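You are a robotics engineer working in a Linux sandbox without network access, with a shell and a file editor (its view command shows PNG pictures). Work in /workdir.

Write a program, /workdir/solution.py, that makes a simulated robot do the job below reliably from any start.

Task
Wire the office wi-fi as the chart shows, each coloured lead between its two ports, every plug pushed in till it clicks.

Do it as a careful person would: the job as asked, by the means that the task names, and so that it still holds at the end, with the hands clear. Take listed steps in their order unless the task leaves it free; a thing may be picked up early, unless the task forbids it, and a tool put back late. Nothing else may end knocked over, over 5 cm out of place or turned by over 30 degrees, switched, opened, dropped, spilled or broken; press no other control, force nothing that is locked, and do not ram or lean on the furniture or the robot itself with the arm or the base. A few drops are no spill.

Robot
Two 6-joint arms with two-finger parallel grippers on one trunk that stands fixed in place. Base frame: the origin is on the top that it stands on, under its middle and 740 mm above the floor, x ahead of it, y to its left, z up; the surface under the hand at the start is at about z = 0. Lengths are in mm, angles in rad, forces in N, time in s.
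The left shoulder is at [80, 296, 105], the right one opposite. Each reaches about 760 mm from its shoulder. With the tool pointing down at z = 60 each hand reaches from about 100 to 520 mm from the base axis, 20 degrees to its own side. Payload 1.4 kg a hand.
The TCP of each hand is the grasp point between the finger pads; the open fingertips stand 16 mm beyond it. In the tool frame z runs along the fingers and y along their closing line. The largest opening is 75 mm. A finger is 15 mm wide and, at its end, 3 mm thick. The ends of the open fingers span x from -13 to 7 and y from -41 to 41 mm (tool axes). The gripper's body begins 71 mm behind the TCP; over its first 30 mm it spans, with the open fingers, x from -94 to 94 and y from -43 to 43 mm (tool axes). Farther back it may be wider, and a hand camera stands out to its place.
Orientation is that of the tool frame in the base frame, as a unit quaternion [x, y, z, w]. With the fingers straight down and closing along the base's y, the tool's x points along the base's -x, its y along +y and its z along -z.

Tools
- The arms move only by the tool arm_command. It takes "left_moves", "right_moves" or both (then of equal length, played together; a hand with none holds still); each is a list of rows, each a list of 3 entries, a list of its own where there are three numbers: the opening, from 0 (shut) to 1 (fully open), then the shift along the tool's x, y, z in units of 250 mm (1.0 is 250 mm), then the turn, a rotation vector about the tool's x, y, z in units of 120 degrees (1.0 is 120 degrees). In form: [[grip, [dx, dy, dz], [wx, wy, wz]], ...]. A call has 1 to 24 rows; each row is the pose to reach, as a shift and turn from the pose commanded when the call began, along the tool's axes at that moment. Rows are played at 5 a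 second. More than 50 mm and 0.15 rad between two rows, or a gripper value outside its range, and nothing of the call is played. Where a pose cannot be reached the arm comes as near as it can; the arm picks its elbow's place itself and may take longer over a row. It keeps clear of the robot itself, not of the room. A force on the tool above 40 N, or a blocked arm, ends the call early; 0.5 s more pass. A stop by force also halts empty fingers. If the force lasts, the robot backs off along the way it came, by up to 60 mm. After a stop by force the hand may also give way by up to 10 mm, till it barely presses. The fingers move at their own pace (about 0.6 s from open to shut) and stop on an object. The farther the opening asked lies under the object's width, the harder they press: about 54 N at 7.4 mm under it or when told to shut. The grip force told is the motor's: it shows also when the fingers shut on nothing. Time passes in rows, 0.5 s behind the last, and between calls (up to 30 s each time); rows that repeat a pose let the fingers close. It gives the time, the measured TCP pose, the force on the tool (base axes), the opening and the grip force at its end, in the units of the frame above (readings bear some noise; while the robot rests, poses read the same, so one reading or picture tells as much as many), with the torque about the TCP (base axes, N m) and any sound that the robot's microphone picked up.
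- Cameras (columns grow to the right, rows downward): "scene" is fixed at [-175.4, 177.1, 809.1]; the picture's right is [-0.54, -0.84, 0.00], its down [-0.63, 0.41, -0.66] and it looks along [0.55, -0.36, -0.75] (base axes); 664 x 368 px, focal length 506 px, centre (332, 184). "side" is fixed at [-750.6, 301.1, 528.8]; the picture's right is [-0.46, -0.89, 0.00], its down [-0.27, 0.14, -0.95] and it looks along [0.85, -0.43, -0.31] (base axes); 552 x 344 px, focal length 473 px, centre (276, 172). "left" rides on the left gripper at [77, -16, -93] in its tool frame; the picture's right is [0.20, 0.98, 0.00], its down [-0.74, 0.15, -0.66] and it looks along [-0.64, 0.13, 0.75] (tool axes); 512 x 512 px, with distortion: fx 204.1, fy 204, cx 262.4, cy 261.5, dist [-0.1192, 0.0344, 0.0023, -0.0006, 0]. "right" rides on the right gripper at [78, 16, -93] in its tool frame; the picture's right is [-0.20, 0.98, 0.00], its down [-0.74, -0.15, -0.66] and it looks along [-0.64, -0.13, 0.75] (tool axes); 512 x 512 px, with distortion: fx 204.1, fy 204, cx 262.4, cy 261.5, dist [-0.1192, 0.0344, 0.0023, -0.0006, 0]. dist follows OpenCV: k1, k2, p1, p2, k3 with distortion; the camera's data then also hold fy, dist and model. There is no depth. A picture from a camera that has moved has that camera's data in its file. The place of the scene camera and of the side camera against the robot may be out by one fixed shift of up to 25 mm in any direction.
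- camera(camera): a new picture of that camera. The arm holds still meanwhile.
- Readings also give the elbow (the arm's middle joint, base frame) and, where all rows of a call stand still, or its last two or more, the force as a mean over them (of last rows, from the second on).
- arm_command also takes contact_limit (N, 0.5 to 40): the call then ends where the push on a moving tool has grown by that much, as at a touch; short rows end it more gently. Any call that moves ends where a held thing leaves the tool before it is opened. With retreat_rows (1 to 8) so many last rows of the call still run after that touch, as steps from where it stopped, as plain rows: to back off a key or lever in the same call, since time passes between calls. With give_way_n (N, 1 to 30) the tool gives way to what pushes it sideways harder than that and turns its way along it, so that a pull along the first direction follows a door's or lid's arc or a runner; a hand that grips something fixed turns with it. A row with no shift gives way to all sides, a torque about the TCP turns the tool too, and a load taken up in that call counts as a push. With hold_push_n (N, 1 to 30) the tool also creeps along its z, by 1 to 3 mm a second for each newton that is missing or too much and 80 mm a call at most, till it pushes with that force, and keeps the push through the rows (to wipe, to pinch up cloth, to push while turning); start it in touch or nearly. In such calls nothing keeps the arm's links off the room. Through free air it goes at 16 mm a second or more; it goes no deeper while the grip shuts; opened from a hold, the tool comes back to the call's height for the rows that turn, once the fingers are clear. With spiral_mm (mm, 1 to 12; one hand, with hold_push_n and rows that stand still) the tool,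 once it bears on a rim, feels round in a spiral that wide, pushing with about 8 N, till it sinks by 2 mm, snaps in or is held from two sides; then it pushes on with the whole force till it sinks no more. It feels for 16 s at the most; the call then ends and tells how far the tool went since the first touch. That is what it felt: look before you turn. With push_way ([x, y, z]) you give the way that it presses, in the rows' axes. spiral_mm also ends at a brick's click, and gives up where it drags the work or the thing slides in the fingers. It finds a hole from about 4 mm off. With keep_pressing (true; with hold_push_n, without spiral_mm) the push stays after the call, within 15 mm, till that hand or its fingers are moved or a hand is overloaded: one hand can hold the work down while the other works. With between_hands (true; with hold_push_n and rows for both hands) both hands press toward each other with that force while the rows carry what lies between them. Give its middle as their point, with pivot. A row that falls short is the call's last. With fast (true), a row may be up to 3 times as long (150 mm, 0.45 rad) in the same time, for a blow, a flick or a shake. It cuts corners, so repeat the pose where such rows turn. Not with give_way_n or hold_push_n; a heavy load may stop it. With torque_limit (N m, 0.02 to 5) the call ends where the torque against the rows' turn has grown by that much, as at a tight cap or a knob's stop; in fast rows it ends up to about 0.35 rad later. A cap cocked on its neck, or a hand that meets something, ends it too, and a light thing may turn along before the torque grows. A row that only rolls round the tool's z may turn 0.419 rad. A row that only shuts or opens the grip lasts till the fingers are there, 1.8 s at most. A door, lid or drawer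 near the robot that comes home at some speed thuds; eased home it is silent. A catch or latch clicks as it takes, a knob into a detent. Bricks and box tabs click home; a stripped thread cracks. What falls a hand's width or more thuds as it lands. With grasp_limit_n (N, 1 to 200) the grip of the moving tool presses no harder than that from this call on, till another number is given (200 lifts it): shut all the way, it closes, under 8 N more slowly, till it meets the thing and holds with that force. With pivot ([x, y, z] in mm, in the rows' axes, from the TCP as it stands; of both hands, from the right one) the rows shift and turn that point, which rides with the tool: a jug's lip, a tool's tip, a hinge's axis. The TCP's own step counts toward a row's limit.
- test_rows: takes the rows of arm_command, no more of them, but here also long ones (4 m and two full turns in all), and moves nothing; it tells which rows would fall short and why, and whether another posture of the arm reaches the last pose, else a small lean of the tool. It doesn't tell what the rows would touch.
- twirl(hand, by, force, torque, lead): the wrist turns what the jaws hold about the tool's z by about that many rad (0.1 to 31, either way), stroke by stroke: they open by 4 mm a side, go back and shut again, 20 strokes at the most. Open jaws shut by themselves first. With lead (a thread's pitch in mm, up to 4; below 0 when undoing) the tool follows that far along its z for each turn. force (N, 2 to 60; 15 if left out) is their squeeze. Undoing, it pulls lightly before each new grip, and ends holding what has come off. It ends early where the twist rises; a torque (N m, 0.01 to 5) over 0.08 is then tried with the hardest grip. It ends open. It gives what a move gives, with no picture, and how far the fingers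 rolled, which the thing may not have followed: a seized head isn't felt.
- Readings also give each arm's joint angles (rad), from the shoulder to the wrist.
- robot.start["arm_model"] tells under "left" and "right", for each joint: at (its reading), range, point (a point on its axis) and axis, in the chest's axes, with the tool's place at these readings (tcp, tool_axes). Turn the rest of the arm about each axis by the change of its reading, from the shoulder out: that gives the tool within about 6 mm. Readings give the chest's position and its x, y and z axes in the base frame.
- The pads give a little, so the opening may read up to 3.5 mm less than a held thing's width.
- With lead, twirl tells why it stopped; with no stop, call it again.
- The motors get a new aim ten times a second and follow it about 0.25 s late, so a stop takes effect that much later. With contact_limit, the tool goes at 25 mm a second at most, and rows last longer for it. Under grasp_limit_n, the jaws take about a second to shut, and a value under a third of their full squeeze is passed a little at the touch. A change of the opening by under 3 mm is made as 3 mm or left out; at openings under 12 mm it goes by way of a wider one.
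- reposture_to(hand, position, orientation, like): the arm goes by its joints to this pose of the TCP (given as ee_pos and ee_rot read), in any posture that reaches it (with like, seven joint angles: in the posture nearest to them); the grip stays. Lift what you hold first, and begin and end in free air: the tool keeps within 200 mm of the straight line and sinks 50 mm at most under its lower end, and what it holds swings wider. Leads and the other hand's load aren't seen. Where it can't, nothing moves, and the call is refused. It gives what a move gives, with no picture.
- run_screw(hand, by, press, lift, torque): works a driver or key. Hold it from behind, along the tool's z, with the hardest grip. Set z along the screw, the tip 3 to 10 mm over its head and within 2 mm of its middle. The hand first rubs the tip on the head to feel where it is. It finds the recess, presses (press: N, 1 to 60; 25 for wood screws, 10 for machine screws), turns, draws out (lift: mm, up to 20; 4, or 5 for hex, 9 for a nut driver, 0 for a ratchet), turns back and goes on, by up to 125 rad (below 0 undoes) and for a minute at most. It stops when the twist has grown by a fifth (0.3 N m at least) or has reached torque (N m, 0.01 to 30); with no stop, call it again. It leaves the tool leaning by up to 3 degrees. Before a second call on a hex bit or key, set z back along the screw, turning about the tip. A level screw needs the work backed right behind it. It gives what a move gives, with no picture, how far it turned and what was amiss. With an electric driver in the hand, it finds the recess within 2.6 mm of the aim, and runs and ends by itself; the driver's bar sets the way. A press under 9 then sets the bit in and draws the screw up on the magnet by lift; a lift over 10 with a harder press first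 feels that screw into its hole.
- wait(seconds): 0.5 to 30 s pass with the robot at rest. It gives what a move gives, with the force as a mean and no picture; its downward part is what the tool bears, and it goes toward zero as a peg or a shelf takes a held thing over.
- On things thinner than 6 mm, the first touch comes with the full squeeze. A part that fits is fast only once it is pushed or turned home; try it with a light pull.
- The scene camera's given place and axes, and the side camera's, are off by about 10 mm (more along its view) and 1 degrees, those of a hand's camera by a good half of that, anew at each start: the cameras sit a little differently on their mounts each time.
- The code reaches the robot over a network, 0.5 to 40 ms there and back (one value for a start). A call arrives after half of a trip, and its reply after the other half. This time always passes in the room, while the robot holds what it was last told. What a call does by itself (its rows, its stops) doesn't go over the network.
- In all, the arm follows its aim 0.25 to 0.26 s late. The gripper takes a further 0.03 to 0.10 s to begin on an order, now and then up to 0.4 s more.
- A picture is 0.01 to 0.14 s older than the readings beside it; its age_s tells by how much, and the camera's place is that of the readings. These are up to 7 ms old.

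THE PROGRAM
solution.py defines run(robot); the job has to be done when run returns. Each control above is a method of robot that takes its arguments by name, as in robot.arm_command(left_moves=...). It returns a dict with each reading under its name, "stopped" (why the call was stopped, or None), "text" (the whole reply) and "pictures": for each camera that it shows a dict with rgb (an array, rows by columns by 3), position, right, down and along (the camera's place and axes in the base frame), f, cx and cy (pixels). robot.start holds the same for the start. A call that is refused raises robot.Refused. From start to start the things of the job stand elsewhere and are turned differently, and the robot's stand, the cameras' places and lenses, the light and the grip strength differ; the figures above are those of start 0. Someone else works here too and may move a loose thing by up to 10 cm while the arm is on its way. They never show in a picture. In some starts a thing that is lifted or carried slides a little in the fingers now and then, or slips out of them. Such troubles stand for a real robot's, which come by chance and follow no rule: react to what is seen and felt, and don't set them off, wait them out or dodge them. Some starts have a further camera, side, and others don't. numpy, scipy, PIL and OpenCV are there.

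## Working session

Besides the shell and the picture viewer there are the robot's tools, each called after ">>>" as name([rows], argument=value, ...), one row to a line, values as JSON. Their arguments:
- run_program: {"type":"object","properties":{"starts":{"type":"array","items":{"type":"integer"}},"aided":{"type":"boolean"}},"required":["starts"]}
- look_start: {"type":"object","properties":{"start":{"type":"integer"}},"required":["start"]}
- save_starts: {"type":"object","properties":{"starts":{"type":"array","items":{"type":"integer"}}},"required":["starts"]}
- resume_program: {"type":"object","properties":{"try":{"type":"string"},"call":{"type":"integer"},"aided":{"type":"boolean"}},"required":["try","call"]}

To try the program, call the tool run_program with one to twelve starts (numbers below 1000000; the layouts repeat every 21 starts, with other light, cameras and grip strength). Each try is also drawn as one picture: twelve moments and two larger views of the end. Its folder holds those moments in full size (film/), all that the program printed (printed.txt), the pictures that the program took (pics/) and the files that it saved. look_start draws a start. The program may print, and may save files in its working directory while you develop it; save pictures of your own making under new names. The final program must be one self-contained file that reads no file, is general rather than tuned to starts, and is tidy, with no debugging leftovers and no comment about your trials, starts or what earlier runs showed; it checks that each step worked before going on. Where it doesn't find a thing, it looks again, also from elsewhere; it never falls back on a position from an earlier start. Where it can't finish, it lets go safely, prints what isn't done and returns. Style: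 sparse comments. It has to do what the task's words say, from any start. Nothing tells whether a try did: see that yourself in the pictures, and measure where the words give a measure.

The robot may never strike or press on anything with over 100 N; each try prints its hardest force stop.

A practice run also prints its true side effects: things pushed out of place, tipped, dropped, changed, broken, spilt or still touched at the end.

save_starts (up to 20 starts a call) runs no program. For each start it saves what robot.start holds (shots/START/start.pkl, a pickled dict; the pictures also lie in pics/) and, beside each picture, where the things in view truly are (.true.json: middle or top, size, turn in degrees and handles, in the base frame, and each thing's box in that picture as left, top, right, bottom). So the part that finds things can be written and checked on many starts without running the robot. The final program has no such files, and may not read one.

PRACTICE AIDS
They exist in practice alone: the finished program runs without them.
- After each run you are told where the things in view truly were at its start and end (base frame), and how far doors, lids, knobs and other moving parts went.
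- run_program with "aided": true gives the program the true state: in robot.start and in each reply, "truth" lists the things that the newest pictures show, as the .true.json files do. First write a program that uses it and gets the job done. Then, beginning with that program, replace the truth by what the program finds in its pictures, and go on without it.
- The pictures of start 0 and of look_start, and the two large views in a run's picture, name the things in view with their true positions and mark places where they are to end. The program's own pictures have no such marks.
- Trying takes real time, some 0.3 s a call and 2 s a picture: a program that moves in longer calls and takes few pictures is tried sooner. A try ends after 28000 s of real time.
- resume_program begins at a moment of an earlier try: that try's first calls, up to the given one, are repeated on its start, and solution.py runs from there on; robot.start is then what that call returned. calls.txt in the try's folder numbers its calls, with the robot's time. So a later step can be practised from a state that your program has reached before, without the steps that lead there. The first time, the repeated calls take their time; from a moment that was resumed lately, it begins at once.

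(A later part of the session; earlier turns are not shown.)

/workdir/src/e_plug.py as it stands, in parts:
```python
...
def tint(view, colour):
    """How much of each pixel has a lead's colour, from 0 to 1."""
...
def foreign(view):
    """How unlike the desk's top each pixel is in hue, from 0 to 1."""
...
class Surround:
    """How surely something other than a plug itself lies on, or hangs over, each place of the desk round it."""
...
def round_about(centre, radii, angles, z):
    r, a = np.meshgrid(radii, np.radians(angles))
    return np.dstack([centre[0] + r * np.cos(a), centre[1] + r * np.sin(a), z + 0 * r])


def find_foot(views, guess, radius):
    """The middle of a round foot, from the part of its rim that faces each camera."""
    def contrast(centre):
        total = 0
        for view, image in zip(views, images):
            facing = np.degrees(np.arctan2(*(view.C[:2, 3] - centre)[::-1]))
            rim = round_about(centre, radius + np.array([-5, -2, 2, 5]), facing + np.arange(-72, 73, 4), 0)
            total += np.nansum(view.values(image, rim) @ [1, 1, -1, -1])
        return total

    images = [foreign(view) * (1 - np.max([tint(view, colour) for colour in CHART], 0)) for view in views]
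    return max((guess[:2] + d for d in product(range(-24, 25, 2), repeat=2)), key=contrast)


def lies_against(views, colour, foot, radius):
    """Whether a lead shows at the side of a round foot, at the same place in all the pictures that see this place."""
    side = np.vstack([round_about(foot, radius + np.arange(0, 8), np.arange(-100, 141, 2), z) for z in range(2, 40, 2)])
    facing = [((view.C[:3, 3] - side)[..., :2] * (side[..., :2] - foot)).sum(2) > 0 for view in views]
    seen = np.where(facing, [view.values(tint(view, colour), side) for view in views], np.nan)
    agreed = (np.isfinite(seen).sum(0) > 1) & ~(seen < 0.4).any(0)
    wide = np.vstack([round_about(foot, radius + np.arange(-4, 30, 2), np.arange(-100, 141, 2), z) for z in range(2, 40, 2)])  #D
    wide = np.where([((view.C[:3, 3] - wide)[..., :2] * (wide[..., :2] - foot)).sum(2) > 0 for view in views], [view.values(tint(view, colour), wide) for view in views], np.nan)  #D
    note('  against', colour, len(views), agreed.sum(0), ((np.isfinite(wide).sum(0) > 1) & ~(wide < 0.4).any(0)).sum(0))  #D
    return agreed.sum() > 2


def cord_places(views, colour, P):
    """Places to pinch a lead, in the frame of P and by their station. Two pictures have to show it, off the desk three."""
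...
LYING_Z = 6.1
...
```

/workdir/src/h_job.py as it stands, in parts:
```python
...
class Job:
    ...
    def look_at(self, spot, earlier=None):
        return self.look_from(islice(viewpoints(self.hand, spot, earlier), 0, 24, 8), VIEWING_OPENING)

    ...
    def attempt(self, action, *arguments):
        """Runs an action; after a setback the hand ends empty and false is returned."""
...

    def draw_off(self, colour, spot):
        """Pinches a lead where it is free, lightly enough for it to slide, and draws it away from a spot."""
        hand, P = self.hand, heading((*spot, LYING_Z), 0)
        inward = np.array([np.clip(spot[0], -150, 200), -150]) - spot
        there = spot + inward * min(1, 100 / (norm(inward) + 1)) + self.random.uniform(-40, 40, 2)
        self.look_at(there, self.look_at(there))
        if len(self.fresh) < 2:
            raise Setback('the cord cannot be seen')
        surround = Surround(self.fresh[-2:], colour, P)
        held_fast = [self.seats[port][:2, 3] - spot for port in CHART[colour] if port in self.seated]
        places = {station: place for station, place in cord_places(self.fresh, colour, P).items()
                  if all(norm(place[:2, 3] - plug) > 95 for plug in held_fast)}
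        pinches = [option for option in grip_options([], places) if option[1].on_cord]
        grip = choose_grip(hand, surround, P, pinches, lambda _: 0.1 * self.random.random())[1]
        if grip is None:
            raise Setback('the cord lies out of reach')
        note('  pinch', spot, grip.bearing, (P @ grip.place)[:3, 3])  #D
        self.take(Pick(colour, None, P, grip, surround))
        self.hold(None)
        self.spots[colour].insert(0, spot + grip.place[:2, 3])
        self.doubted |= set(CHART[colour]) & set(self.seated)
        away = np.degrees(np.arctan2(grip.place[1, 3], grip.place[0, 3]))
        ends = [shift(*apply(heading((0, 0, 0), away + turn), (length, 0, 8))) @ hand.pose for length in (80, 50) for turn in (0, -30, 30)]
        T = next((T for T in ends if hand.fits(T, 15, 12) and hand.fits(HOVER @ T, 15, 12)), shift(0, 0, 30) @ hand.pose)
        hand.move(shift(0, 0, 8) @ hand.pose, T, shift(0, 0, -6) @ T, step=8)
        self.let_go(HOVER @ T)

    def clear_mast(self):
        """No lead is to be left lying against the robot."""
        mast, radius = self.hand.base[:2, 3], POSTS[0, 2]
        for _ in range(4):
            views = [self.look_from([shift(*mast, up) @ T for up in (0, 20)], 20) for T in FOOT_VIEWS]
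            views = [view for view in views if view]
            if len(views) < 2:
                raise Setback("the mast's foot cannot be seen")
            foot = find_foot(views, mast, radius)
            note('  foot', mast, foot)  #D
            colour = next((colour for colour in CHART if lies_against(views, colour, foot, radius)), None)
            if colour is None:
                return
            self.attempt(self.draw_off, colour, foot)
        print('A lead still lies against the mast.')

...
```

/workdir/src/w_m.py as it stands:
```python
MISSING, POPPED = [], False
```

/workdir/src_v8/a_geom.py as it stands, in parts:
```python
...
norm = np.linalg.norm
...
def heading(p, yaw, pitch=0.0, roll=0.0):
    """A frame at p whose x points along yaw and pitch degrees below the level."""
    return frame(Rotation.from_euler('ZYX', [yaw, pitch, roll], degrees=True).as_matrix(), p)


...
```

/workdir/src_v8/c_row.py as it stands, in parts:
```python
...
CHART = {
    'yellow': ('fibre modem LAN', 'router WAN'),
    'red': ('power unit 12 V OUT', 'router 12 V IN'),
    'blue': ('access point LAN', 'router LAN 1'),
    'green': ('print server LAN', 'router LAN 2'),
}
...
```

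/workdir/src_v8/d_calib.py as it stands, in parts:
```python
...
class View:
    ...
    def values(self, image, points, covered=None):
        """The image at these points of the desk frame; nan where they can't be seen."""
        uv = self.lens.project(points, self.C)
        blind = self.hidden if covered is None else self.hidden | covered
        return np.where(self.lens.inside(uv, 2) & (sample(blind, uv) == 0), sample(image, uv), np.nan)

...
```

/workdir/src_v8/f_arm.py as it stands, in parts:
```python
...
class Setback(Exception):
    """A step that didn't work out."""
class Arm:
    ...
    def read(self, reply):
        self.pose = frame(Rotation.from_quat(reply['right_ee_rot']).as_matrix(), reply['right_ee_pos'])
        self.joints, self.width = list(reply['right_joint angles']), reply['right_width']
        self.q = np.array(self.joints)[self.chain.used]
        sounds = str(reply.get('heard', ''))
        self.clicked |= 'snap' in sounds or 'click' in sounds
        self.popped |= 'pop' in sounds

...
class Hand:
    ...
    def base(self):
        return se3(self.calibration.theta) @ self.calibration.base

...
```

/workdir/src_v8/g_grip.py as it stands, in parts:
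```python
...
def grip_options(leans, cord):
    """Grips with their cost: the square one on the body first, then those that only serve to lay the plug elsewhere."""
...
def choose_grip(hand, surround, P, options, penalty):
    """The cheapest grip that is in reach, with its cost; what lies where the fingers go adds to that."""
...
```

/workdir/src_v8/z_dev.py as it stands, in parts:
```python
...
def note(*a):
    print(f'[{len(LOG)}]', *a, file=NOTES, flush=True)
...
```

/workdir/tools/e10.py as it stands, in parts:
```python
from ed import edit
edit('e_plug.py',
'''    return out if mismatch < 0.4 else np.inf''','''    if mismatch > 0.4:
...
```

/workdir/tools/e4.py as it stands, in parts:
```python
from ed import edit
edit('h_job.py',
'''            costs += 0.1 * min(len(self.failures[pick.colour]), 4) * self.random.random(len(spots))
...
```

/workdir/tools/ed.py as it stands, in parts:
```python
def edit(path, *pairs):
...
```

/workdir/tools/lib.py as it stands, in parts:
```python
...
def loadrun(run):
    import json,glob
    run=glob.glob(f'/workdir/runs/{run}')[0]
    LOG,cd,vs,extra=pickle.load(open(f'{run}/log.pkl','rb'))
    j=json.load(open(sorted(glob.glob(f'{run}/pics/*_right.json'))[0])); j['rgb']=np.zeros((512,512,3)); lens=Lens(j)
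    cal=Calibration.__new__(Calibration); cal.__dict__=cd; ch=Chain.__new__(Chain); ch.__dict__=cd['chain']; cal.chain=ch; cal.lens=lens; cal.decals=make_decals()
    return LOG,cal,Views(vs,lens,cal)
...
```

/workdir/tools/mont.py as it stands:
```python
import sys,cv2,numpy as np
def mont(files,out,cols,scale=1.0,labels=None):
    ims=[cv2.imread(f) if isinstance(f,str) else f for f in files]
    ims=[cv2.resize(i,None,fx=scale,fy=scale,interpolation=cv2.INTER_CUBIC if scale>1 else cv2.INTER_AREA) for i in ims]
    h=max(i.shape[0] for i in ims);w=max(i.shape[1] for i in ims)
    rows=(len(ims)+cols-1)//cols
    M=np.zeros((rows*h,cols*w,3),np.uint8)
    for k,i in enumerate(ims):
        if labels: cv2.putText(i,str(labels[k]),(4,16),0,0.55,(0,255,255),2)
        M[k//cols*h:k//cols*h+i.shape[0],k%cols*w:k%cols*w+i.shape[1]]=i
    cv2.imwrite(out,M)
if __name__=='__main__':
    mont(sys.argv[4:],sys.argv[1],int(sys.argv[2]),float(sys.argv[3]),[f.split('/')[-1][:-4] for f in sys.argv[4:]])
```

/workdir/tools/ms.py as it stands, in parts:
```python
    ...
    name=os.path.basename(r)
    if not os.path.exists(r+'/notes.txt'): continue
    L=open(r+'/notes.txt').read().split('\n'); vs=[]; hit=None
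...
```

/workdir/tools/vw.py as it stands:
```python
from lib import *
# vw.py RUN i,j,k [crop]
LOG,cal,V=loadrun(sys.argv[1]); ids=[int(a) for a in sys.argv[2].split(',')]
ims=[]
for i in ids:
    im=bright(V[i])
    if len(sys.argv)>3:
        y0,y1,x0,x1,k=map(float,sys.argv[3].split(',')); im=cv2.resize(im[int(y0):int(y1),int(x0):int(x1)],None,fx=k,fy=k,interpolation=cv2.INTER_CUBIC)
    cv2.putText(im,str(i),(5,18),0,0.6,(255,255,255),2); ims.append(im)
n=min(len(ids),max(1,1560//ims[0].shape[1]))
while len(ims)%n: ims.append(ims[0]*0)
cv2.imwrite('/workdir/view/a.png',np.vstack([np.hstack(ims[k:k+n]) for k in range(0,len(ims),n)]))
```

View /workdir/view/a.png

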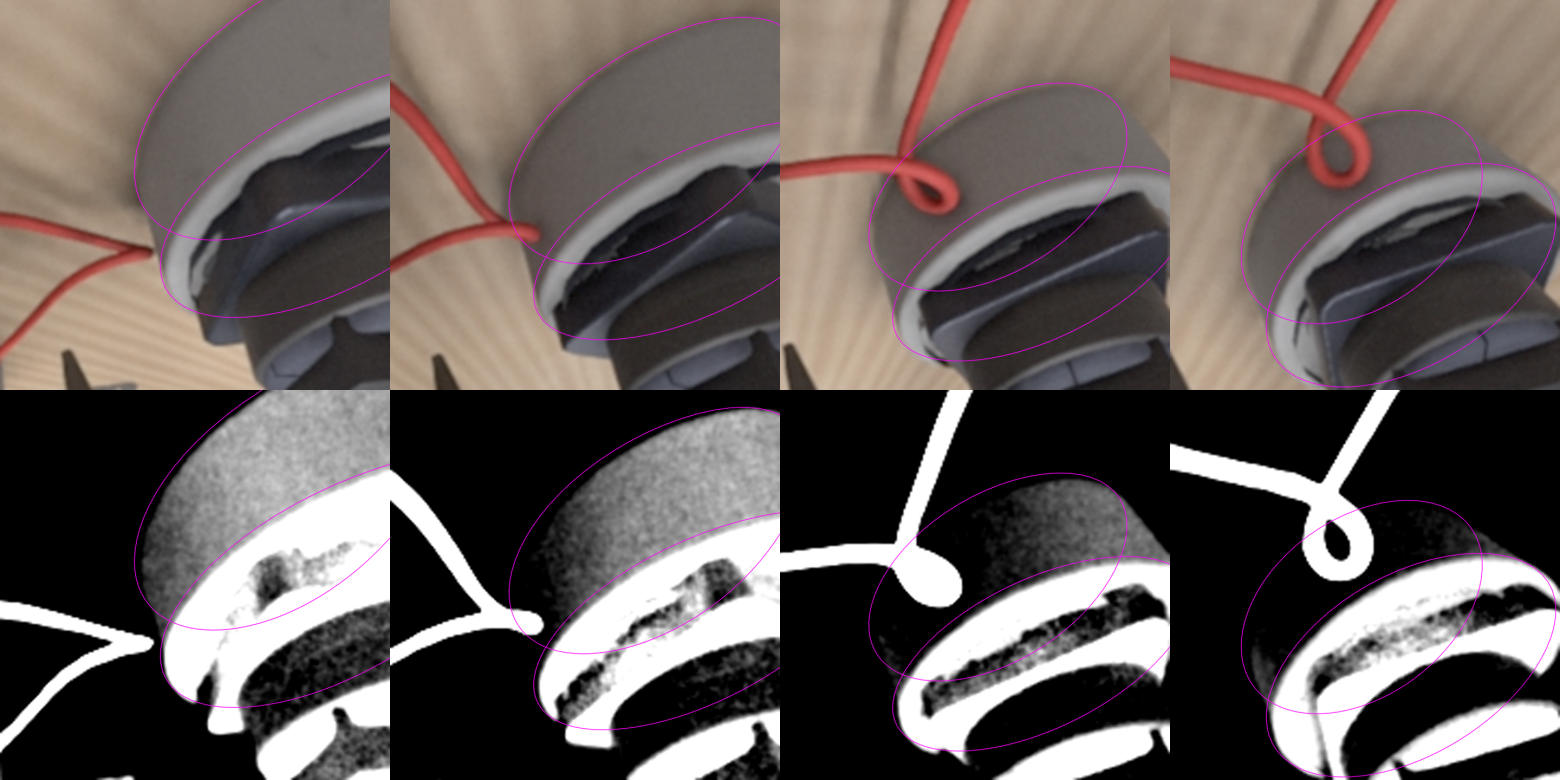

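```bash
cd /workdir/tools; python - <<'E'
from lib import *
LOG,cal,V=loadrun('043_start318')
for i in range(55,68):
    n,kw,r=LOG[i]; print(i+1,n,r.get('right_ee_pos'),r.get('right_force'),r.get('right_torque'),r.get('stopped'))
E
python vw.py 043_start318 12,14,18,19,20,21
```

```text
56 arm_command [117.9, 81.3, 62.3] [-1.5, 0.4, 0.0] [0.0, -0.02, 0.04] None
57 arm_command [130.8, 61.1, 78.5] [0.4, 1.6, -0.4] [0.03, -0.02, -0.04] None
58 reposture_to [130.5, 61.3, 78.4] [0.5, 0.5, 0.5] [0.0, 0.02, 0.0] None
59 arm_command [197.5, -1.1, 82.6] [-0.7, -1.1, -0.7] [-0.01, -0.01, -0.01] None
60 camera None None None None
61 arm_command [268.0, -75.4, 86.4] [-3.8, 3.9, -0.9] [0.0, 0.08, 0.05] None
62 reposture_to [259.4, -74.1, 83.8] [-0.1, 3.4, 0.8] [-0.02, 0.05, 0.0] None
63 arm_command [269.4, -75.9, 87.0] [-2.7, 3.9, -1.6] [-0.08, 0.08, 0.15] None
64 camera None None None None
65 arm_command [283.5, -93.1, 87.3] [0.3, 0.4, -0.3] [0.02, 0.05, 0.01] None
66 camera None None None None
67 arm_command [290.7, -87.5, 58.6] [-0.2, -0.4, 1.8] [-0.06, 0.06, 0.01] None
68 arm_command [290.4, -87.5, 56.8] [-0.1, 0.1, -0.1] [-0.03, 0.02, 0.0] None
```

View /workdir/view/a.png

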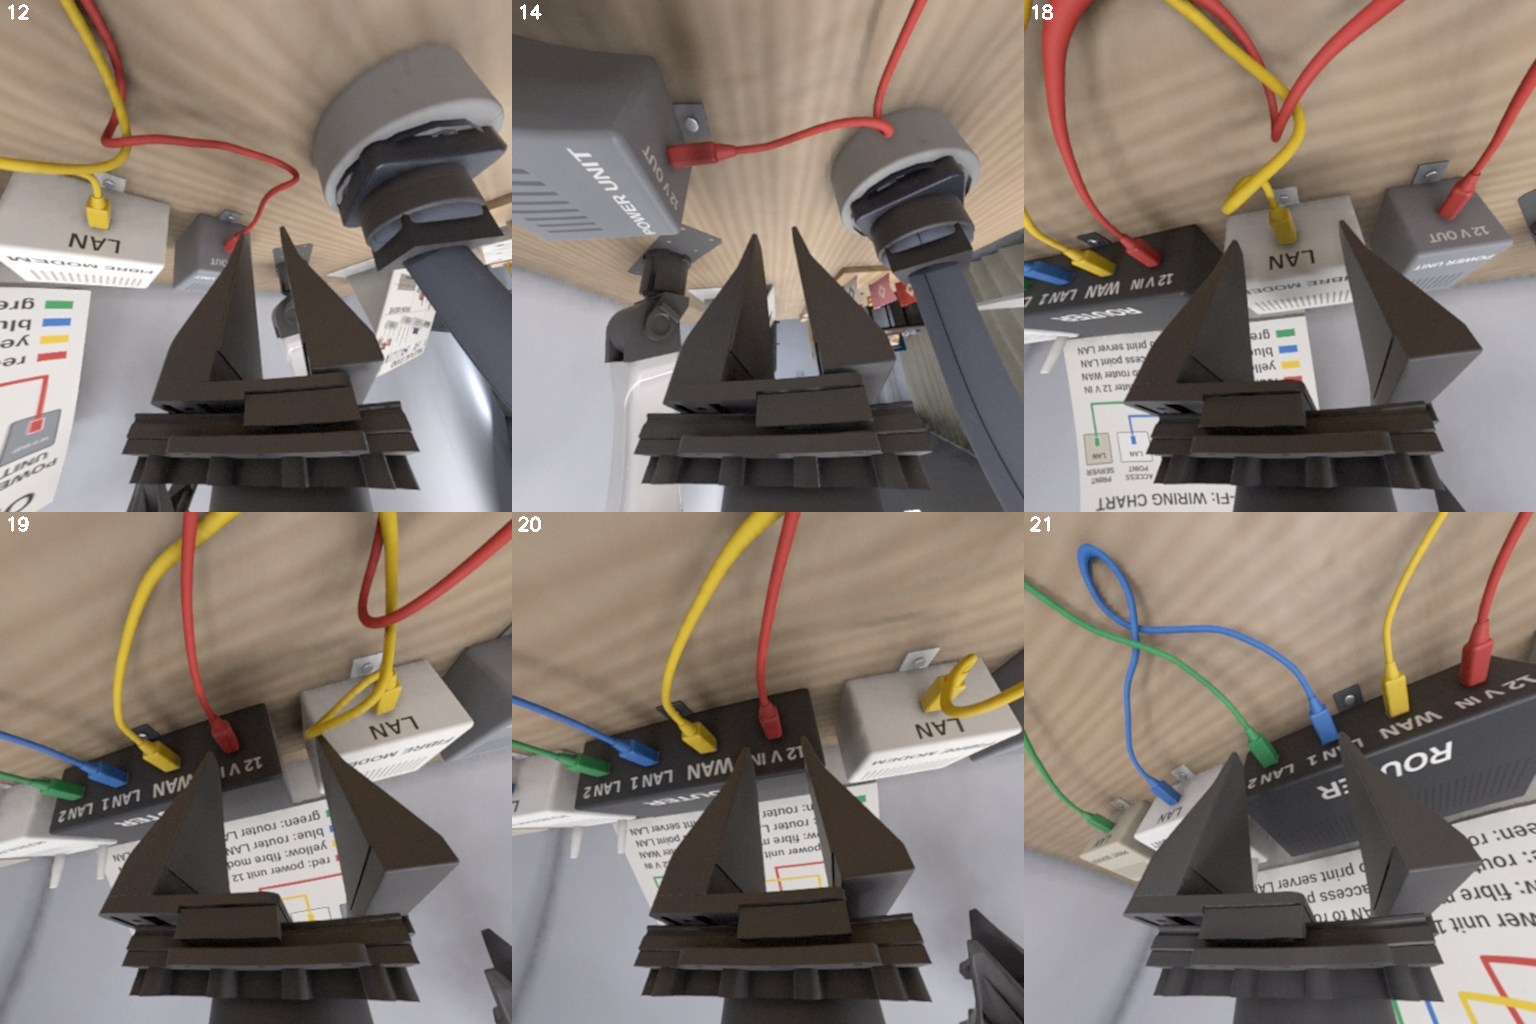

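```bash
cd /workdir; ls -d runs/0[23]*/ | wc -l; grep -H -B3 "  OFF" runs/02[5-9]*/notes.txt runs/03*/notes.txt | grep "OFF\|travel" | sed 's/runs\///;s/\/notes.txt//' | cut -c1-120 | awk '/travel/{t=$0; next} {print t; print "      " $0}' | tail -70; grep -H "stopped in row" runs/02[5-9]*/notes.txt runs/03*/notes.txt | cut -c1-200 | tail -20
```

```text
81
031_start180-[208]   travel [328.9  -60.77  51.38  90.    38.18   0.  ]
      031_start180:[209]   OFF [-5.53  2.05 -4.28  0.   -0.01 -0.01]
031_start185-[146]   travel [-247.77 -106.41   34.11    3.83   -0.16   -0.  ]
      031_start185:[147]   OFF [-6.65  5.19 -0.46 -0.02 -0.03  0.01]
035_start174-[113]   travel [ 142.27 -114.97   38.03   84.06    0.17  -50.  ]
      035_start174:[114]   OFF [-6.22 27.14 -9.48 -0.13 -0.05 -0.07]
035_start174-[174]   travel [131.2  -86.92  36.23 -21.95  -0.01  50.  ]
      035_start174:[175]   OFF [ 5.57 -3.26 -0.65  0.01  0.02  0.01]
035_start174-[226]   travel [153.7  -93.82  37.6  -15.41  -0.16  50.  ]
      035_start174:[227]   OFF [17.88 -4.9   0.18  0.02  0.07  0.03]
035_start174-[262]   travel [  25.59 -115.64   32.83  100.21   19.82    0.  ]
      035_start174:[263]   OFF [-8.95 -6.08 -1.79  0.02 -0.03 -0.02]
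035_start174-[269]   travel [  -3.27 -117.66   75.     86.63    0.     -0.  ]
      035_start174:[270]   OFF [-7.47 -1.65  1.65  0.01 -0.04 -0.01]
035_start174-[292]   travel [ 140.43 -101.19   37.67  -10.63   -0.11   50.  ]
      035_start174:[293]   OFF [ 5.58 -2.25 -0.43  0.01  0.02  0.01]
035_start174-[302]   travel [-300.69 -126.55   75.    113.58   10.      0.  ]
      035_start174:[303]   OFF [ 4.24 -4.52 -0.72  0.01  0.02 -0.01]
035_start174-[348]   travel [107.6  -49.72  33.07 -63.2   -0.17  -0.  ]
      035_start174:[349]   OFF [  0.82 -15.98  -0.82   0.05  -0.    -0.02]
035_start174-[402]   travel [   9.39 -112.21   32.47  -45.2     0.02   -0.  ]
      035_start174:[403]   OFF [ 5.46 18.85 -6.21 -0.07  0.03  0.01]
035_start174-[409]   travel [  -8.66 -115.82   75.     87.86    0.      0.  ]
      035_start174:[410]   OFF [-34.78 -20.34  -1.05   0.08  -0.15   0.01]
035_start174-[429]   travel [  36.3  -100.33   50.4   145.27    0.      0.  ]
      035_start174:[430]   OFF [ -4.08 -11.33  -3.41   0.05  -0.02   0.  ]
035_start174-[454]   travel [  -5.27 -107.76   75.     88.14    0.      0.  ]
      035_start174:[455]   OFF [-2.82 -6.2  -0.36  0.03 -0.02  0.  ]
038_start133-[64]   travel [ -30.46 -165.31   75.     89.82    0.      0.  ]
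      038_start133:[65]   OFF [-11.68   1.98   1.06  -0.01  -0.05  -0.02]
038_start134-[171]   travel [ 79.9  -59.42  51.12  90.    33.29  -0.  ]
      038_start134:[172]   OFF [-0.93 -8.49 -2.37  0.03 -0.   -0.01]
038_start135-[108]   travel [328.9  -59.    51.08  90.    32.75   0.  ]
      038_start135:[109]   OFF [-5.81  1.23 -2.27  0.   -0.   -0.01]
038_start189-[113]   travel [-81.   -56.48  51.66  90.    32.78  -0.  ]
      038_start189:[114]   OFF [ 2.37  4.83 -1.44 -0.02  0.01  0.01]
038_start206-[134]   travel [-249.08 -101.04   33.21    5.64   -0.11   -0.  ]
      038_start206:[135]   OFF [-10.82   7.3    0.06  -0.02  -0.05   0.02]
038_start206-[214]   travel [328.9  -59.17  51.93  90.    32.79  -0.  ]
      038_start206:[216]   OFF [-0.7  17.51  0.35 -0.06  0.01  0.05]
038_start206-[368]   travel [-249.4   -76.09   50.37 -161.58   35.      0.  ]
      038_start206:[369]   OFF [ 8.72  3.97 -4.43 -0.01  0.05  0.02]
038_start206-[441]   travel [328.9  -61.36  51.08  90.    37.6   -0.  ]
      038_start206:[443]   OFF [ 1.26  7.07  0.6  -0.03  0.01  0.02]
038_start206-[601]   travel [ 201.08 -150.68   32.9     5.3    -0.09   -0.  ]
      038_start206:[602]   OFF [ 6.29  4.25 -4.14 -0.02  0.02  0.  ]
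038_start206-[753]   travel [ 307.43 -106.04   32.24   11.01   35.08   -0.  ]
      038_start206:[754]   OFF [ 4.41  3.37 -2.08 -0.01  0.01 -0.  ]
038_start206-[811]   travel [328.9  -59.51  50.5   90.    31.5   -0.  ]
      038_start206:[812]   OFF [-1.01  5.64 -0.93 -0.02  0.01  0.02]
038_start206-[877]   travel [ 13.33 -88.96  32.73 -14.94  -0.1    0.  ]
      038_start206:[878]   OFF [12.97 -5.14 -2.56  0.02  0.05 -0.01]
038_start206-[953]   travel [  55.38 -139.58   31.21  -61.23   -0.25   -0.  ]
      038_start206:[954]   OFF [ 27.13 -29.88  -4.14   0.11   0.13  -0.04]
038_start206-[972]   travel [ 71.95 -66.81  32.11 148.26  28.99   0.  ]
      038_start206:[973]   OFF [-38.14  36.51  11.65  -0.14  -0.14   0.07]
038_start206-[979]   travel [-240.16  -23.86   95.     75.9     0.     -0.  ]
      038_start206:[980]   OFF [ -2.65 -25.04   3.88   0.09   0.    -0.01]
038_start206-[1046]   travel [-56.91 -66.42  53.25  -6.55 -15.    10.  ]
      038_start206:[1047]   OFF [ 2.47 -4.96  0.65  0.01 -0.   -0.01]
038_start216-[236]   travel [ 80.33 -56.93  33.27 -61.52   0.24  -0.  ]
      038_start216:[237]   OFF [-3.54 -4.42 -0.13  0.02 -0.01 -0.01]
038_start237-[196]   travel [  -5.89 -120.21   75.     87.51    0.      0.  ]
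      038_start237:[197]   OFF [-5.1  -3.33 -1.64 -0.01 -0.    0.  ]
038_start237-[207]   travel [ 66.43 -74.24  32.64 -48.56  -0.21  -0.  ]
      038_start237:[208]   OFF [-2.36 -5.28 -0.65  0.02 -0.01 -0.01]
039_start248-[130]   travel [328.9  -59.76  50.61  90.    32.86   0.  ]
      039_start248:[132]   OFF [-3.21 -0.73 -4.64  0.    0.   -0.  ]
039_start248-[210]   travel [370.12 -68.98  75.    50.68  32.     0.  ]
      039_start248:[211]   OFF [-1.86 -0.07 -5.37  0.    0.   -0.  ]
runs/039_start145/notes.txt:[66]         arm 18 t 130.0 w 12.9 heard: snap stopped in row 9 (right hand): the arm was blocked; the commanded pose is now the measured one
runs/039_start145/notes.txt:[102]         arm 23 t 182.5 w 10.8 heard: snap stopped in row 13 (right hand): the arm was blocked; the commanded pose is now the measured one
runs/039_start145/notes.txt:[190]         arm 23 t 331.9 w 12.9 stopped in row 13 (right hand): the arm was blocked; the commanded pose is now the measured one
runs/039_start145/notes.txt:[192]         arm 23 t 335.8 w 12.9 heard: snap stopped in row 14 (right hand): the arm was blocked; the commanded pose is now the measured one
runs/039_start146/notes.txt:[45]         arm 18 t 87.2 w 12.9 heard: snap stopped in row 9 (right hand): the arm was blocked; the commanded pose is now the measured one
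runs/039_start146/notes.txt:[106]         arm 18 t 194.2 w 11.1 heard: snap stopped in row 9 (right hand): the arm was blocked; the commanded pose is now the measured one
runs/039_start227/notes.txt:[61]         arm 18 t 109.2 w 12.9 heard: snap stopped in row 9 (right hand): the arm was blocked; the commanded pose is now the measured one
runs/039_start227/notes.txt:[84]         arm 23 t 153.7 w 10.8 stopped in row 12 (right hand): the arm was blocked; the commanded pose is now the measured one
runs/039_start227/notes.txt:[91]         arm 23 t 169.9 w 10.8 stopped in row 12 (right hand): the arm was blocked; the commanded pose is now the measured one
runs/039_start227/notes.txt:[93]         arm 23 t 173.4 w 10.8 stopped in row 11 (right hand): the arm was blocked; the commanded pose is now the measured one
runs/039_start227/notes.txt:[95]         arm 24 t 177.2 w 10.8 heard: snap stopped in row 13 (right hand): the arm was blocked; the commanded pose is now the measured one
runs/039_start227/notes.txt:[206]         arm 23 t 360.9 w 12.9 stopped in row 12 (right hand): the arm was blocked; the commanded pose is now the measured one
runs/039_start227/notes.txt:[208]         arm 19 t 364.0 w 12.9 heard: snap stopped in row 10 (right hand): the arm was blocked; the commanded pose is now the measured one
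runs/039_start227/notes.txt:[255]         arm 23 t 431.9 w 12.7 stopped in row 13 (right hand): the arm was blocked; the commanded pose is now the measured one
runs/039_start248/notes.txt:[67]         arm 18 t 138.2 w 13.0 heard: snap stopped in row 9 (right hand): the arm was blocked; the commanded pose is now the measured one
runs/039_start248/notes.txt:[101]         arm 18 t 185.6 w 11.0 heard: snap stopped in row 9 (right hand): the arm was blocked; the commanded pose is now the measured one
runs/039_start248/notes.txt:[230]         arm 23 t 384.2 w 12.7 stopped in row 13 (right hand): the arm was blocked; the commanded pose is now the measured one
runs/039_start248/notes.txt:[232]         arm 19 t 387.4 w 12.7 heard: snap stopped in row 10 (right hand): the arm was blocked; the commanded pose is now the measured one
runs/039_start269/notes.txt:[44]         arm 18 t 85.8 w 12.7 heard: snap stopped in row 9 (right hand): the arm was blocked; the commanded pose is now the measured one
runs/039_start269/notes.txt:[96]         arm 18 t 165.5 w 10.8 heard: snap stopped in row 9 (right hand): the arm was blocked; the commanded pose is now the measured one
```

```bash
cd /workdir/tools; cat > ff.py <<'E'
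from lib import *
import glob,re
def ff(views, guess, radius, mode):
    def contrast(centre):
        total = 0
        for view, image in zip(views, images):
            facing = np.degrees(np.arctan2(*(view.C[:2, 3] - centre)[::-1]))
            rim = round_about(centre, radius + np.array(offs), facing + np.arange(-60, 61, 4), 0)
            total += np.nansum(np.clip(view.values(image, rim) @ [1, 1, -1, -1],-cl,cl))
        return total
    offs=[-3,-1.5,1.5,3]; cl=1
    if mode==0: images=[np.log((v.rgb[...,2]+10)/(v.rgb[...,0]+10)).astype(np.float32) for v in views]; cl=0.3
    if mode==1: images=[-np.log(v.grey+10).astype(np.float32) for v in views]; cl=0.3
    if mode==2: images=[np.log((v.rgb[...,2]+10)/(v.rgb[...,0]+10)**2).astype(np.float32) for v in views]; cl=0.5
    return max((guess[:2] + d for d in product(range(-24, 25, 2), repeat=2)), key=contrast)
for run in sys.argv[1:]:
  for r in sorted(glob.glob('/workdir/runs/'+run)):
    name=os.path.basename(r)
    L=open(r+'/notes.txt').read().split('\n'); vs=[]; hits=[]; n=0
    for l in L:
        if ' view ' in l: vs.append(int(l.split('view')[1].split()[0]))
        if '  foot ' in l: foot=l.split('foot')[1]
        if 'against yellow' in l: hits.append((vs[-int(l.split('yellow')[1].split()[0]):],foot))
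    if not hits: continue
    LOG,cal,V=loadrun(name)
    for ids,foot in hits[:2]:
        views=[V[i] for i in ids]; mast=views[0].base[:2,3]
        print(name,len(ids),foot.split(']')[1],*[ff(views,mast,50,m).round(1) for m in range(3)])
E
python ff.py '042*' '043*' '039_start1[34]*' '038_start18*' 038_start195
```

```text
042_start318 4  [-357.41 -166.91 [-357.1 -166.3] [-353.1 -164.3] [-355.1 -164.3]
042_start318 3  [-357.41 -166.91 [-357.2 -165.9] [-353.2 -163.9] [-355.2 -163.9]
043_start318 4  [-359.8  -167.45 [-357.6 -166.8] [-353.6 -164.8] [-355.6 -164.8]
043_start318 4  [-359.8  -167.45 [-357.6 -166. ] [-353.6 -164. ] [-355.6 -166. ]
039_start136 2  [-356.25 -163.96 [-356.1 -163.5] [-354.1 -163.5] [-354.1 -163.5]
039_start137 2  [-357.2  -164.72 [-355.1 -164.5] [-353.1 -164.5] [-355.1 -164.5]
039_start139 2  [-357.45 -163.3  [-355.4 -165.2] [-353.4 -163.2] [-353.4 -165.2]
039_start140 2  [-357.88 -163.11 [-355.9 -165.5] [-353.9 -163.5] [-355.9 -163.5]
039_start141 2  [-356.11 -162.97 [-356.1 -164.6] [-354.1 -164.6] [-354.1 -164.6]
039_start142 2  [-356.64 -164.75 [-356.7 -164.6] [-354.7 -164.6] [-354.7 -164.6]
039_start145 2  [-356.47 -213.73 [-354.4 -213.5] [-352.4 -215.5] [-352.4 -215.5]
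039_start146 2  [-358.1 -164.8 [-356.1 -164.4] [-354.1 -164.4] [-356.1 -164.4]
038_start186 2  [-357.36 -163.59 [-355.5 -165.5] [-353.5 -163.5] [-355.5 -163.5]
038_start189 2  [-356.67 -163.68 [-354.7 -165. ] [-354.7 -163. ] [-354.7 -165. ]
038_start195 2  [-356.23 -164.29 [-356.  -164.1] [-352.  -164.1] [-354.  -164.1]
```

```bash
cd /workdir/tools; python - <<'E'
from ed import edit
edit('e_plug.py',
'''    """The middle of a round foot, from the part of its rim that faces each camera."""''',
'''    """The middle of a round foot, darker and greyer than the desk, from the part of its rim that faces each camera."""''',
'''            rim = round_about(centre, radius + np.array([-5, -2, 2, 5]), facing + np.arange(-72, 73, 4), 0)
            total += np.nansum(view.values(image, rim) @ [1, 1, -1, -1])
''','''            rim = round_about(centre, radius + np.array([-3, -1.5, 1.5, 3]), facing + np.arange(-60, 61, 4), 0)
            total += np.nansum(np.clip(view.values(image, rim) @ [1, 1, -1, -1], -0.5, 0.5))
''',
'''    images = [foreign(view) * (1 - np.max([tint(view, colour) for colour in CHART], 0)) for view in views]
''','''    images = [np.log((view.rgb[..., 2] + 10) / (view.rgb[..., 0] + 10) ** 2) for view in views]
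''',"radius + np.arange(0, 8), np.arange(-100, 141, 2)","radius + np.arange(0, 7), np.arange(-100, 141, 2)")
edit('h_job.py',
('    def draw_off','''        note('  pinch\''''),
'''    def choose_pinch(self, colour, P):
        """A grip on the lead's cord near P but away from its seated plugs, or None; also what lies round it."""
        if len(self.fresh) < 2:
            raise Setback('the cord cannot be seen')
        surround = Surround(self.fresh[-2:], colour, P)
        seated = [self.seats[port][:2, 3] for port in CHART[colour] if port in self.seated]
        places = {station: place for station, place in cord_places(self.fresh, colour, P).items()
                  if all(norm((P @ place)[:2, 3] - plug) > 95 for plug in seated)}
        pinches = [option for option in grip_options([], places) if option[1].on_cord]
        return choose_grip(self.hand, surround, P, pinches, lambda _: 0.1 * self.random.random())[1], surround

    def draw_off(self, colour, spot, in_view=False):
        """Pinches a lead where it is free, lightly enough for it to slide, and draws it away from a spot."""
        hand, P = self.hand, heading((*spot, LYING_Z), 0)
        grip, surround = self.choose_pinch(colour, P) if in_view else (None, None)
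        if grip is None:
            inward = np.array([np.clip(spot[0], -150, 200), -150]) - spot
            there = spot + inward * min(1, 100 / (norm(inward) + 1)) + self.random.uniform(-40, 40, 2)
            self.look_at(there, self.look_at(there))
            grip, surround = self.choose_pinch(colour, P)
        if grip is None:
            raise Setback('the cord lies out of reach')
''',
"self.attempt(self.draw_off, colour, foot)","self.attempt(self.draw_off, colour, foot, True)")
E
cd /workdir; rm src/w_m.py; tools/build.sh z_dev.py
```

```text
built 2113
```

>>> run_program(starts=[339,360,381,402,321,322,323,324])

```text
start 339: the program ran to its end; ended at 593 s after 465 calls; force stops 0; side effects: none; picture: runs/044_start339/film.png
truly, at the start (base frame, mm): red lead middle [191.0, -141.0, 4.0]; red plug middle [219.0, -277.0, 6.0], turned -164.0 degrees; red plug middle [245.0, -263.0, 6.0], turned -163.0 degrees; yellow lead middle [208.0, -54.0, 5.0]; yellow plug middle [281.0, -140.0, 6.0], turned -128.0 degrees; yellow plug middle [302.0, -131.0, 6.0], turned -138.0 degrees; blue lead middle [471.0, -288.0, 3.0]; blue plug middle [380.0, -217.0, 6.0], turned 51.0 degrees; blue plug middle [404.0, -187.0, 6.0], turned 51.0 degrees; green lead middle [445.0, -407.0, 3.0]; green plug middle [323.0, -342.0, 6.0], turned 54.0 degrees; green plug middle [345.0, -311.0, 6.0], turned 54.0 degrees; wiring chart middle [541.0, 17.0, 163.0], turned -45.0 degrees
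truly, at the end (base frame, mm): red lead middle [147.0, -45.0, 27.0]; red plug middle [300.0, -87.0, 39.0], turned -46.0 degrees; red plug middle [131.0, 82.0, 39.0], turned -47.0 degrees; yellow lead middle [197.0, -86.0, 28.0]; yellow plug middle [339.0, -124.0, 38.0], turned -46.0 degrees; yellow plug middle [217.0, -4.0, 38.0], turned -42.0 degrees; blue lead middle [373.0, -291.0, 21.0]; blue plug middle [500.0, -285.0, 38.0], turned -45.0 degrees; blue plug middle [378.0, -162.0, 38.0], turned -45.0 degrees; green lead middle [419.0, -374.0, 19.0]; green plug middle [416.0, -200.0, 38.0], turned -45.0 degrees; green plug middle [592.0, -376.0, 38.0], turned -45.0 degrees; wiring chart middle [541.0, 17.0, 163.0], turned -45.0 degrees
Setback: the fingers met something on their way down.
Setback: the fingers met something on their way down.
Setback: the fingers met something on their way down.
Setback: the fingers met something on their way down.
Setback: the fingers met something on their way down.
Setback: the fingers met something on their way down.
Setback: the fingers met something on their way down.
All four leads are plugged in.

start 360: the program ran to its end; ended at 671 s after 514 calls; force stops 3, the hardest at 40 N; side effects: none; picture: runs/044_start360/film.png
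truly, at the start (base frame, mm): red lead middle [191.0, -141.0, 4.0]; red plug middle [219.0, -277.0, 6.0], turned -164.0 degrees; red plug middle [245.0, -263.0, 6.0], turned -163.0 degrees; yellow lead middle [208.0, -54.0, 5.0]; yellow plug middle [281.0, -140.0, 6.0], turned -128.0 degrees; yellow plug middle [302.0, -131.0, 6.0], turned -138.0 degrees; blue lead middle [471.0, -288.0, 3.0]; blue plug middle [380.0, -217.0, 6.0], turned 51.0 degrees; blue plug middle [404.0, -187.0, 6.0], turned 51.0 degrees; green lead middle [445.0, -407.0, 3.0]; green plug middle [323.0, -342.0, 6.0], turned 54.0 degrees; green plug middle [345.0, -311.0, 6.0], turned 54.0 degrees; wiring chart middle [541.0, 17.0, 163.0], turned -45.0 degrees
truly, at the end (base frame, mm): red lead middle [144.0, -67.0, 40.0]; red plug middle [300.0, -88.0, 39.0], turned -45.0 degrees; red plug middle [131.0, 81.0, 39.0], turned -46.0 degrees; yellow lead middle [191.0, -111.0, 27.0]; yellow plug middle [339.0, -124.0, 38.0], turned -46.0 degrees; yellow plug middle [217.0, -4.0, 38.0], turned -42.0 degrees; blue lead middle [373.0, -291.0, 21.0]; blue plug middle [500.0, -284.0, 38.0], turned -45.0 degrees; blue plug middle [378.0, -162.0, 38.0], turned -45.0 degrees; green lead middle [419.0, -374.0, 19.0]; green plug middle [416.0, -200.0, 38.0], turned -45.0 degrees; green plug middle [592.0, -376.0, 38.0], turned -45.0 degrees; wiring chart middle [541.0, 17.0, 163.0], turned -45.0 degrees
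Setback: the plug is not where it was seen.
Setback: the fingers met something on their way down.
Setback: the arm was stopped.
Setback: the fingers met something on their way down.
Setback: the fingers met something on their way down.
Setback: the arm was stopped.
Setback: the arm was stopped.
All four leads are plugged in.

start 381: the program ran to its end; ended at 497 s after 397 calls; force stops 0; side effects: none; picture: runs/044_start381/film.png
truly, at the start (base frame, mm): red lead middle [191.0, -141.0, 4.0]; red plug middle [219.0, -277.0, 6.0], turned -164.0 degrees; red plug middle [245.0, -263.0, 6.0], turned -163.0 degrees; yellow lead middle [208.0, -54.0, 5.0]; yellow plug middle [281.0, -140.0, 6.0], turned -128.0 degrees; yellow plug middle [302.0, -131.0, 6.0], turned -138.0 degrees; blue lead middle [471.0, -288.0, 3.0]; blue plug middle [380.0, -217.0, 6.0], turned 51.0 degrees; blue plug middle [404.0, -187.0, 6.0], turned 51.0 degrees; green lead middle [445.0, -407.0, 3.0]; green plug middle [323.0, -342.0, 6.0], turned 54.0 degrees; green plug middle [345.0, -311.0, 6.0], turned 54.0 degrees; wiring chart middle [541.0, 17.0, 163.0], turned -45.0 degrees
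truly, at the end (base frame, mm): red lead middle [140.0, -47.0, 25.0]; red plug middle [300.0, -88.0, 38.0], turned -46.0 degrees; red plug middle [132.0, 81.0, 38.0], turned -43.0 degrees; yellow lead middle [193.0, -90.0, 25.0]; yellow plug middle [339.0, -124.0, 38.0], turned -47.0 degrees; yellow plug middle [218.0, -2.0, 38.0], turned -44.0 degrees; blue lead middle [373.0, -291.0, 21.0]; blue plug middle [500.0, -284.0, 38.0], turned -45.0 degrees; blue plug middle [378.0, -162.0, 38.0], turned -45.0 degrees; green lead middle [419.0, -374.0, 20.0]; green plug middle [416.0, -200.0, 38.0], turned -45.0 degrees; green plug middle [592.0, -376.0, 38.0], turned -45.0 degrees; wiring chart middle [541.0, 17.0, 163.0], turned -45.0 degrees
Setback: the fingers shut on nothing.
Setback: the fingers shut on nothing.
Setback: the fingers met something on their way down.
Setback: the fingers met something on their way down.
A lead still lies against the mast.
All four leads are plugged in.

start 402: the program ran to its end; ended at 532 s after 375 calls; force stops 2, the hardest at 40 N; side effects: none; picture: runs/044_start402/film.png
truly, at the start (base frame, mm): red lead middle [191.0, -141.0, 4.0]; red plug middle [219.0, -277.0, 6.0], turned -164.0 degrees; red plug middle [245.0, -263.0, 6.0], turned -163.0 degrees; yellow lead middle [208.0, -54.0, 5.0]; yellow plug middle [281.0, -140.0, 6.0], turned -128.0 degrees; yellow plug middle [302.0, -131.0, 6.0], turned -138.0 degrees; blue lead middle [471.0, -288.0, 3.0]; blue plug middle [380.0, -217.0, 6.0], turned 51.0 degrees; blue plug middle [404.0, -187.0, 6.0], turned 51.0 degrees; green lead middle [445.0, -407.0, 3.0]; green plug middle [323.0, -342.0, 6.0], turned 54.0 degrees; green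 plug middle [345.0, -311.0, 6.0], turned 54.0 degrees; wiring chart middle [541.0, 17.0, 163.0], turned -45.0 degrees
truly, at the end (base frame, mm): red lead middle [146.0, -63.0, 41.0]; red plug middle [300.0, -88.0, 39.0], turned -45.0 degrees; red plug middle [132.0, 81.0, 39.0], turned -45.0 degrees; yellow lead middle [193.0, -104.0, 30.0]; yellow plug middle [339.0, -124.0, 38.0], turned -46.0 degrees; yellow plug middle [217.0, -4.0, 39.0], turned -41.0 degrees; blue lead middle [373.0, -291.0, 21.0]; blue plug middle [500.0, -284.0, 38.0], turned -45.0 degrees; blue plug middle [378.0, -162.0, 38.0], turned -45.0 degrees; green lead middle [419.0, -374.0, 19.0]; green plug middle [416.0, -200.0, 38.0], turned -45.0 degrees; green plug middle [592.0, -376.0, 38.0], turned -45.0 degrees; wiring chart middle [541.0, 17.0, 163.0], turned -45.0 degrees
Setback: the plug is not where it was seen.
Setback: the arm was stopped.
Setback: the fingers met something on their way down.
All four leads are plugged in.

start 321: the program ran to its end; ended at 516 s after 329 calls; force stops 0; side effects: none; picture: runs/044_start321/film.png
truly, at the start (base frame, mm): red lead middle [189.0, -141.0, 3.0]; red plug middle [211.0, -277.0, 6.0], turned -162.0 degrees; red plug middle [247.0, -265.0, 6.0], turned -160.0 degrees; yellow lead middle [232.0, -120.0, 5.0]; yellow plug middle [297.0, -220.0, 6.0], turned -139.0 degrees; yellow plug middle [318.0, -201.0, 6.0], turned -142.0 degrees; blue lead middle [455.0, -346.0, 4.0]; blue plug middle [379.0, -254.0, 6.0], turned 32.0 degrees; blue plug middle [411.0, -235.0, 6.0], turned 29.0 degrees; green lead middle [496.0, -414.0, 3.0]; green plug middle [361.0, -378.0, 6.0], turned 66.0 degrees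; green plug middle [377.0, -346.0, 7.0], turned 69.0 degrees; wiring chart middle [541.0, 17.0, 163.0], turned -45.0 degrees
truly, at the end (base frame, mm): red lead middle [142.0, -84.0, 22.0]; red plug middle [300.0, -87.0, 38.0], turned -45.0 degrees; red plug middle [131.0, 82.0, 38.0], turned -44.0 degrees; yellow lead middle [201.0, -140.0, 20.0]; yellow plug middle [339.0, -125.0, 38.0], turned -45.0 degrees; yellow plug middle [218.0, -2.0, 38.0], turned -45.0 degrees; blue lead middle [381.0, -293.0, 22.0]; blue plug middle [377.0, -163.0, 38.0], turned -46.0 degrees; blue plug middle [500.0, -285.0, 38.0], turned -45.0 degrees; green lead middle [456.0, -337.0, 29.0]; green plug middle [416.0, -201.0, 38.0], turned -45.0 degrees; green plug middle [592.0, -377.0, 38.0], turned -45.0 degrees; wiring chart middle [541.0, 17.0, 163.0], turned -45.0 degrees
All four leads are plugged in.

start 322: the program ran to its end; ended at 362 s after 265 calls; force stops 0; side effects: none; picture: runs/044_start322/film.png
truly, at the start (base frame, mm): red lead middle [141.0, -60.0, 3.0]; red plug middle [144.0, -197.0, 6.0], turned -171.0 degrees; red plug middle [182.0, -191.0, 6.0], turned -171.0 degrees; yellow lead middle [162.0, -152.0, 7.0]; yellow plug middle [273.0, -189.0, 6.0], turned -100.0 degrees; yellow plug middle [280.0, -152.0, 6.0], turned -100.0 degrees; blue lead middle [457.0, -365.0, 3.0]; blue plug middle [391.0, -265.0, 6.0], turned 24.0 degrees; blue plug middle [426.0, -250.0, 6.0], turned 24.0 degrees; green lead middle [335.0, -432.0, 3.0]; green plug middle [257.0, -317.0, 6.0], turned 26.0 degrees; green plug middle [291.0, -301.0, 6.0], turned 26.0 degrees; wiring chart middle [541.0, 17.0, 163.0], turned -45.0 degrees
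truly, at the end (base frame, mm): red lead middle [138.0, -81.0, 30.0]; red plug middle [300.0, -88.0, 39.0], turned -135.0 degrees; red plug middle [131.0, 81.0, 39.0], turned -45.0 degrees; yellow lead middle [199.0, -140.0, 25.0]; yellow plug middle [339.0, -124.0, 38.0], turned -48.0 degrees; yellow plug middle [218.0, -2.0, 38.0], turned -45.0 degrees; blue lead middle [363.0, -300.0, 20.0]; blue plug middle [378.0, -163.0, 38.0], turned -45.0 degrees; blue plug middle [500.0, -284.0, 38.0], turned -45.0 degrees; green lead middle [419.0, -374.0, 19.0]; green plug middle [416.0, -201.0, 38.0], turned -45.0 degrees; green plug middle [592.0, -377.0, 38.0], turned -45.0 degrees; wiring chart middle [541.0, 17.0, 163.0], turned -45.0 degrees
All four leads are plugged in.

start 323: the program ran to its end; ended at 368 s after 240 calls; force stops 0; side effects: none; picture: runs/044_start323/film.png
truly, at the start (base frame, mm): red lead middle [186.0, -113.0, 3.0]; red plug middle [220.0, -246.0, 6.0], turned -157.0 degrees; red plug middle [255.0, -232.0, 6.0], turned -157.0 degrees; yellow lead middle [151.0, -148.0, 5.0]; yellow plug middle [266.0, -167.0, 7.0], turned -89.0 degrees; yellow plug middle [272.0, -129.0, 6.0], turned -90.0 degrees; blue lead middle [491.0, -323.0, 3.0]; blue plug middle [400.0, -247.0, 6.0], turned 41.0 degrees; blue plug middle [428.0, -222.0, 6.0], turned 41.0 degrees; green lead middle [443.0, -364.0, 3.0]; green plug middle [333.0, -279.0, 6.0], turned 45.0 degrees; green plug middle [360.0, -252.0, 6.0], turned 45.0 degrees; wiring chart middle [541.0, 17.0, 163.0], turned -45.0 degrees
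truly, at the end (base frame, mm): red lead middle [139.0, -84.0, 24.0]; red plug middle [300.0, -88.0, 38.0], turned -45.0 degrees; red plug middle [131.0, 82.0, 38.0], turned -44.0 degrees; yellow lead middle [196.0, -133.0, 21.0]; yellow plug middle [339.0, -124.0, 38.0], turned -48.0 degrees; yellow plug middle [218.0, -2.0, 38.0], turned -45.0 degrees; blue lead middle [366.0, -245.0, 61.0]; blue plug middle [499.0, -284.0, 38.0], turned -49.0 degrees; blue plug middle [378.0, -162.0, 38.0], turned -45.0 degrees; green lead middle [419.0, -375.0, 18.0]; green plug middle [415.0, -202.0, 37.0], turned -44.0 degrees; green plug middle [592.0, -377.0, 38.0], turned -45.0 degrees; wiring chart middle [541.0, 17.0, 163.0], turned -45.0 degrees
Setback: the plug did not go home.
All four leads are plugged in.

start 324: the program ran to its end; ended at 334 s after 221 calls; force stops 0; side effects: none; picture: runs/044_start324/film.png
truly, at the start (base frame, mm): red lead middle [148.0, -80.0, 4.0]; red plug middle [177.0, -216.0, 6.0], turned -163.0 degrees; red plug middle [228.0, -193.0, 6.0], turned -150.0 degrees; yellow lead middle [160.0, -46.0, 4.0]; yellow plug middle [222.0, -141.0, 7.0], turned -133.0 degrees; yellow plug middle [254.0, -126.0, 6.0], turned -136.0 degrees; blue lead middle [496.0, -327.0, 3.0]; blue plug middle [406.0, -249.0, 6.0], turned 40.0 degrees; blue plug middle [435.0, -225.0, 6.0], turned 40.0 degrees; green lead middle [375.0, -352.0, 3.0]; green plug middle [285.0, -246.0, 6.0], turned 32.0 degrees; green plug middle [317.0, -226.0, 6.0], turned 32.0 degrees; wiring chart middle [560.0, -5.0, 163.0], turned -46.0 degrees
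truly, at the end (base frame, mm): red lead middle [148.0, -66.0, 34.0]; red plug middle [300.0, -88.0, 39.0], turned -45.0 degrees; red plug middle [132.0, 82.0, 38.0], turned -44.0 degrees; yellow lead middle [193.0, -83.0, 35.0]; yellow plug middle [339.0, -124.0, 38.0], turned -48.0 degrees; yellow plug middle [218.0, -2.0, 38.0], turned -45.0 degrees; blue lead middle [374.0, -290.0, 26.0]; blue plug middle [500.0, -285.0, 38.0], turned -45.0 degrees; blue plug middle [378.0, -162.0, 38.0], turned -44.0 degrees; green lead middle [416.0, -372.0, 18.0]; green plug middle [416.0, -201.0, 38.0], turned -45.0 degrees; green plug middle [592.0, -376.0, 38.0], turned -45.0 degrees; wiring chart middle [560.0, -5.0, 163.0], turned -46.0 degrees
All four leads are plugged in.
```

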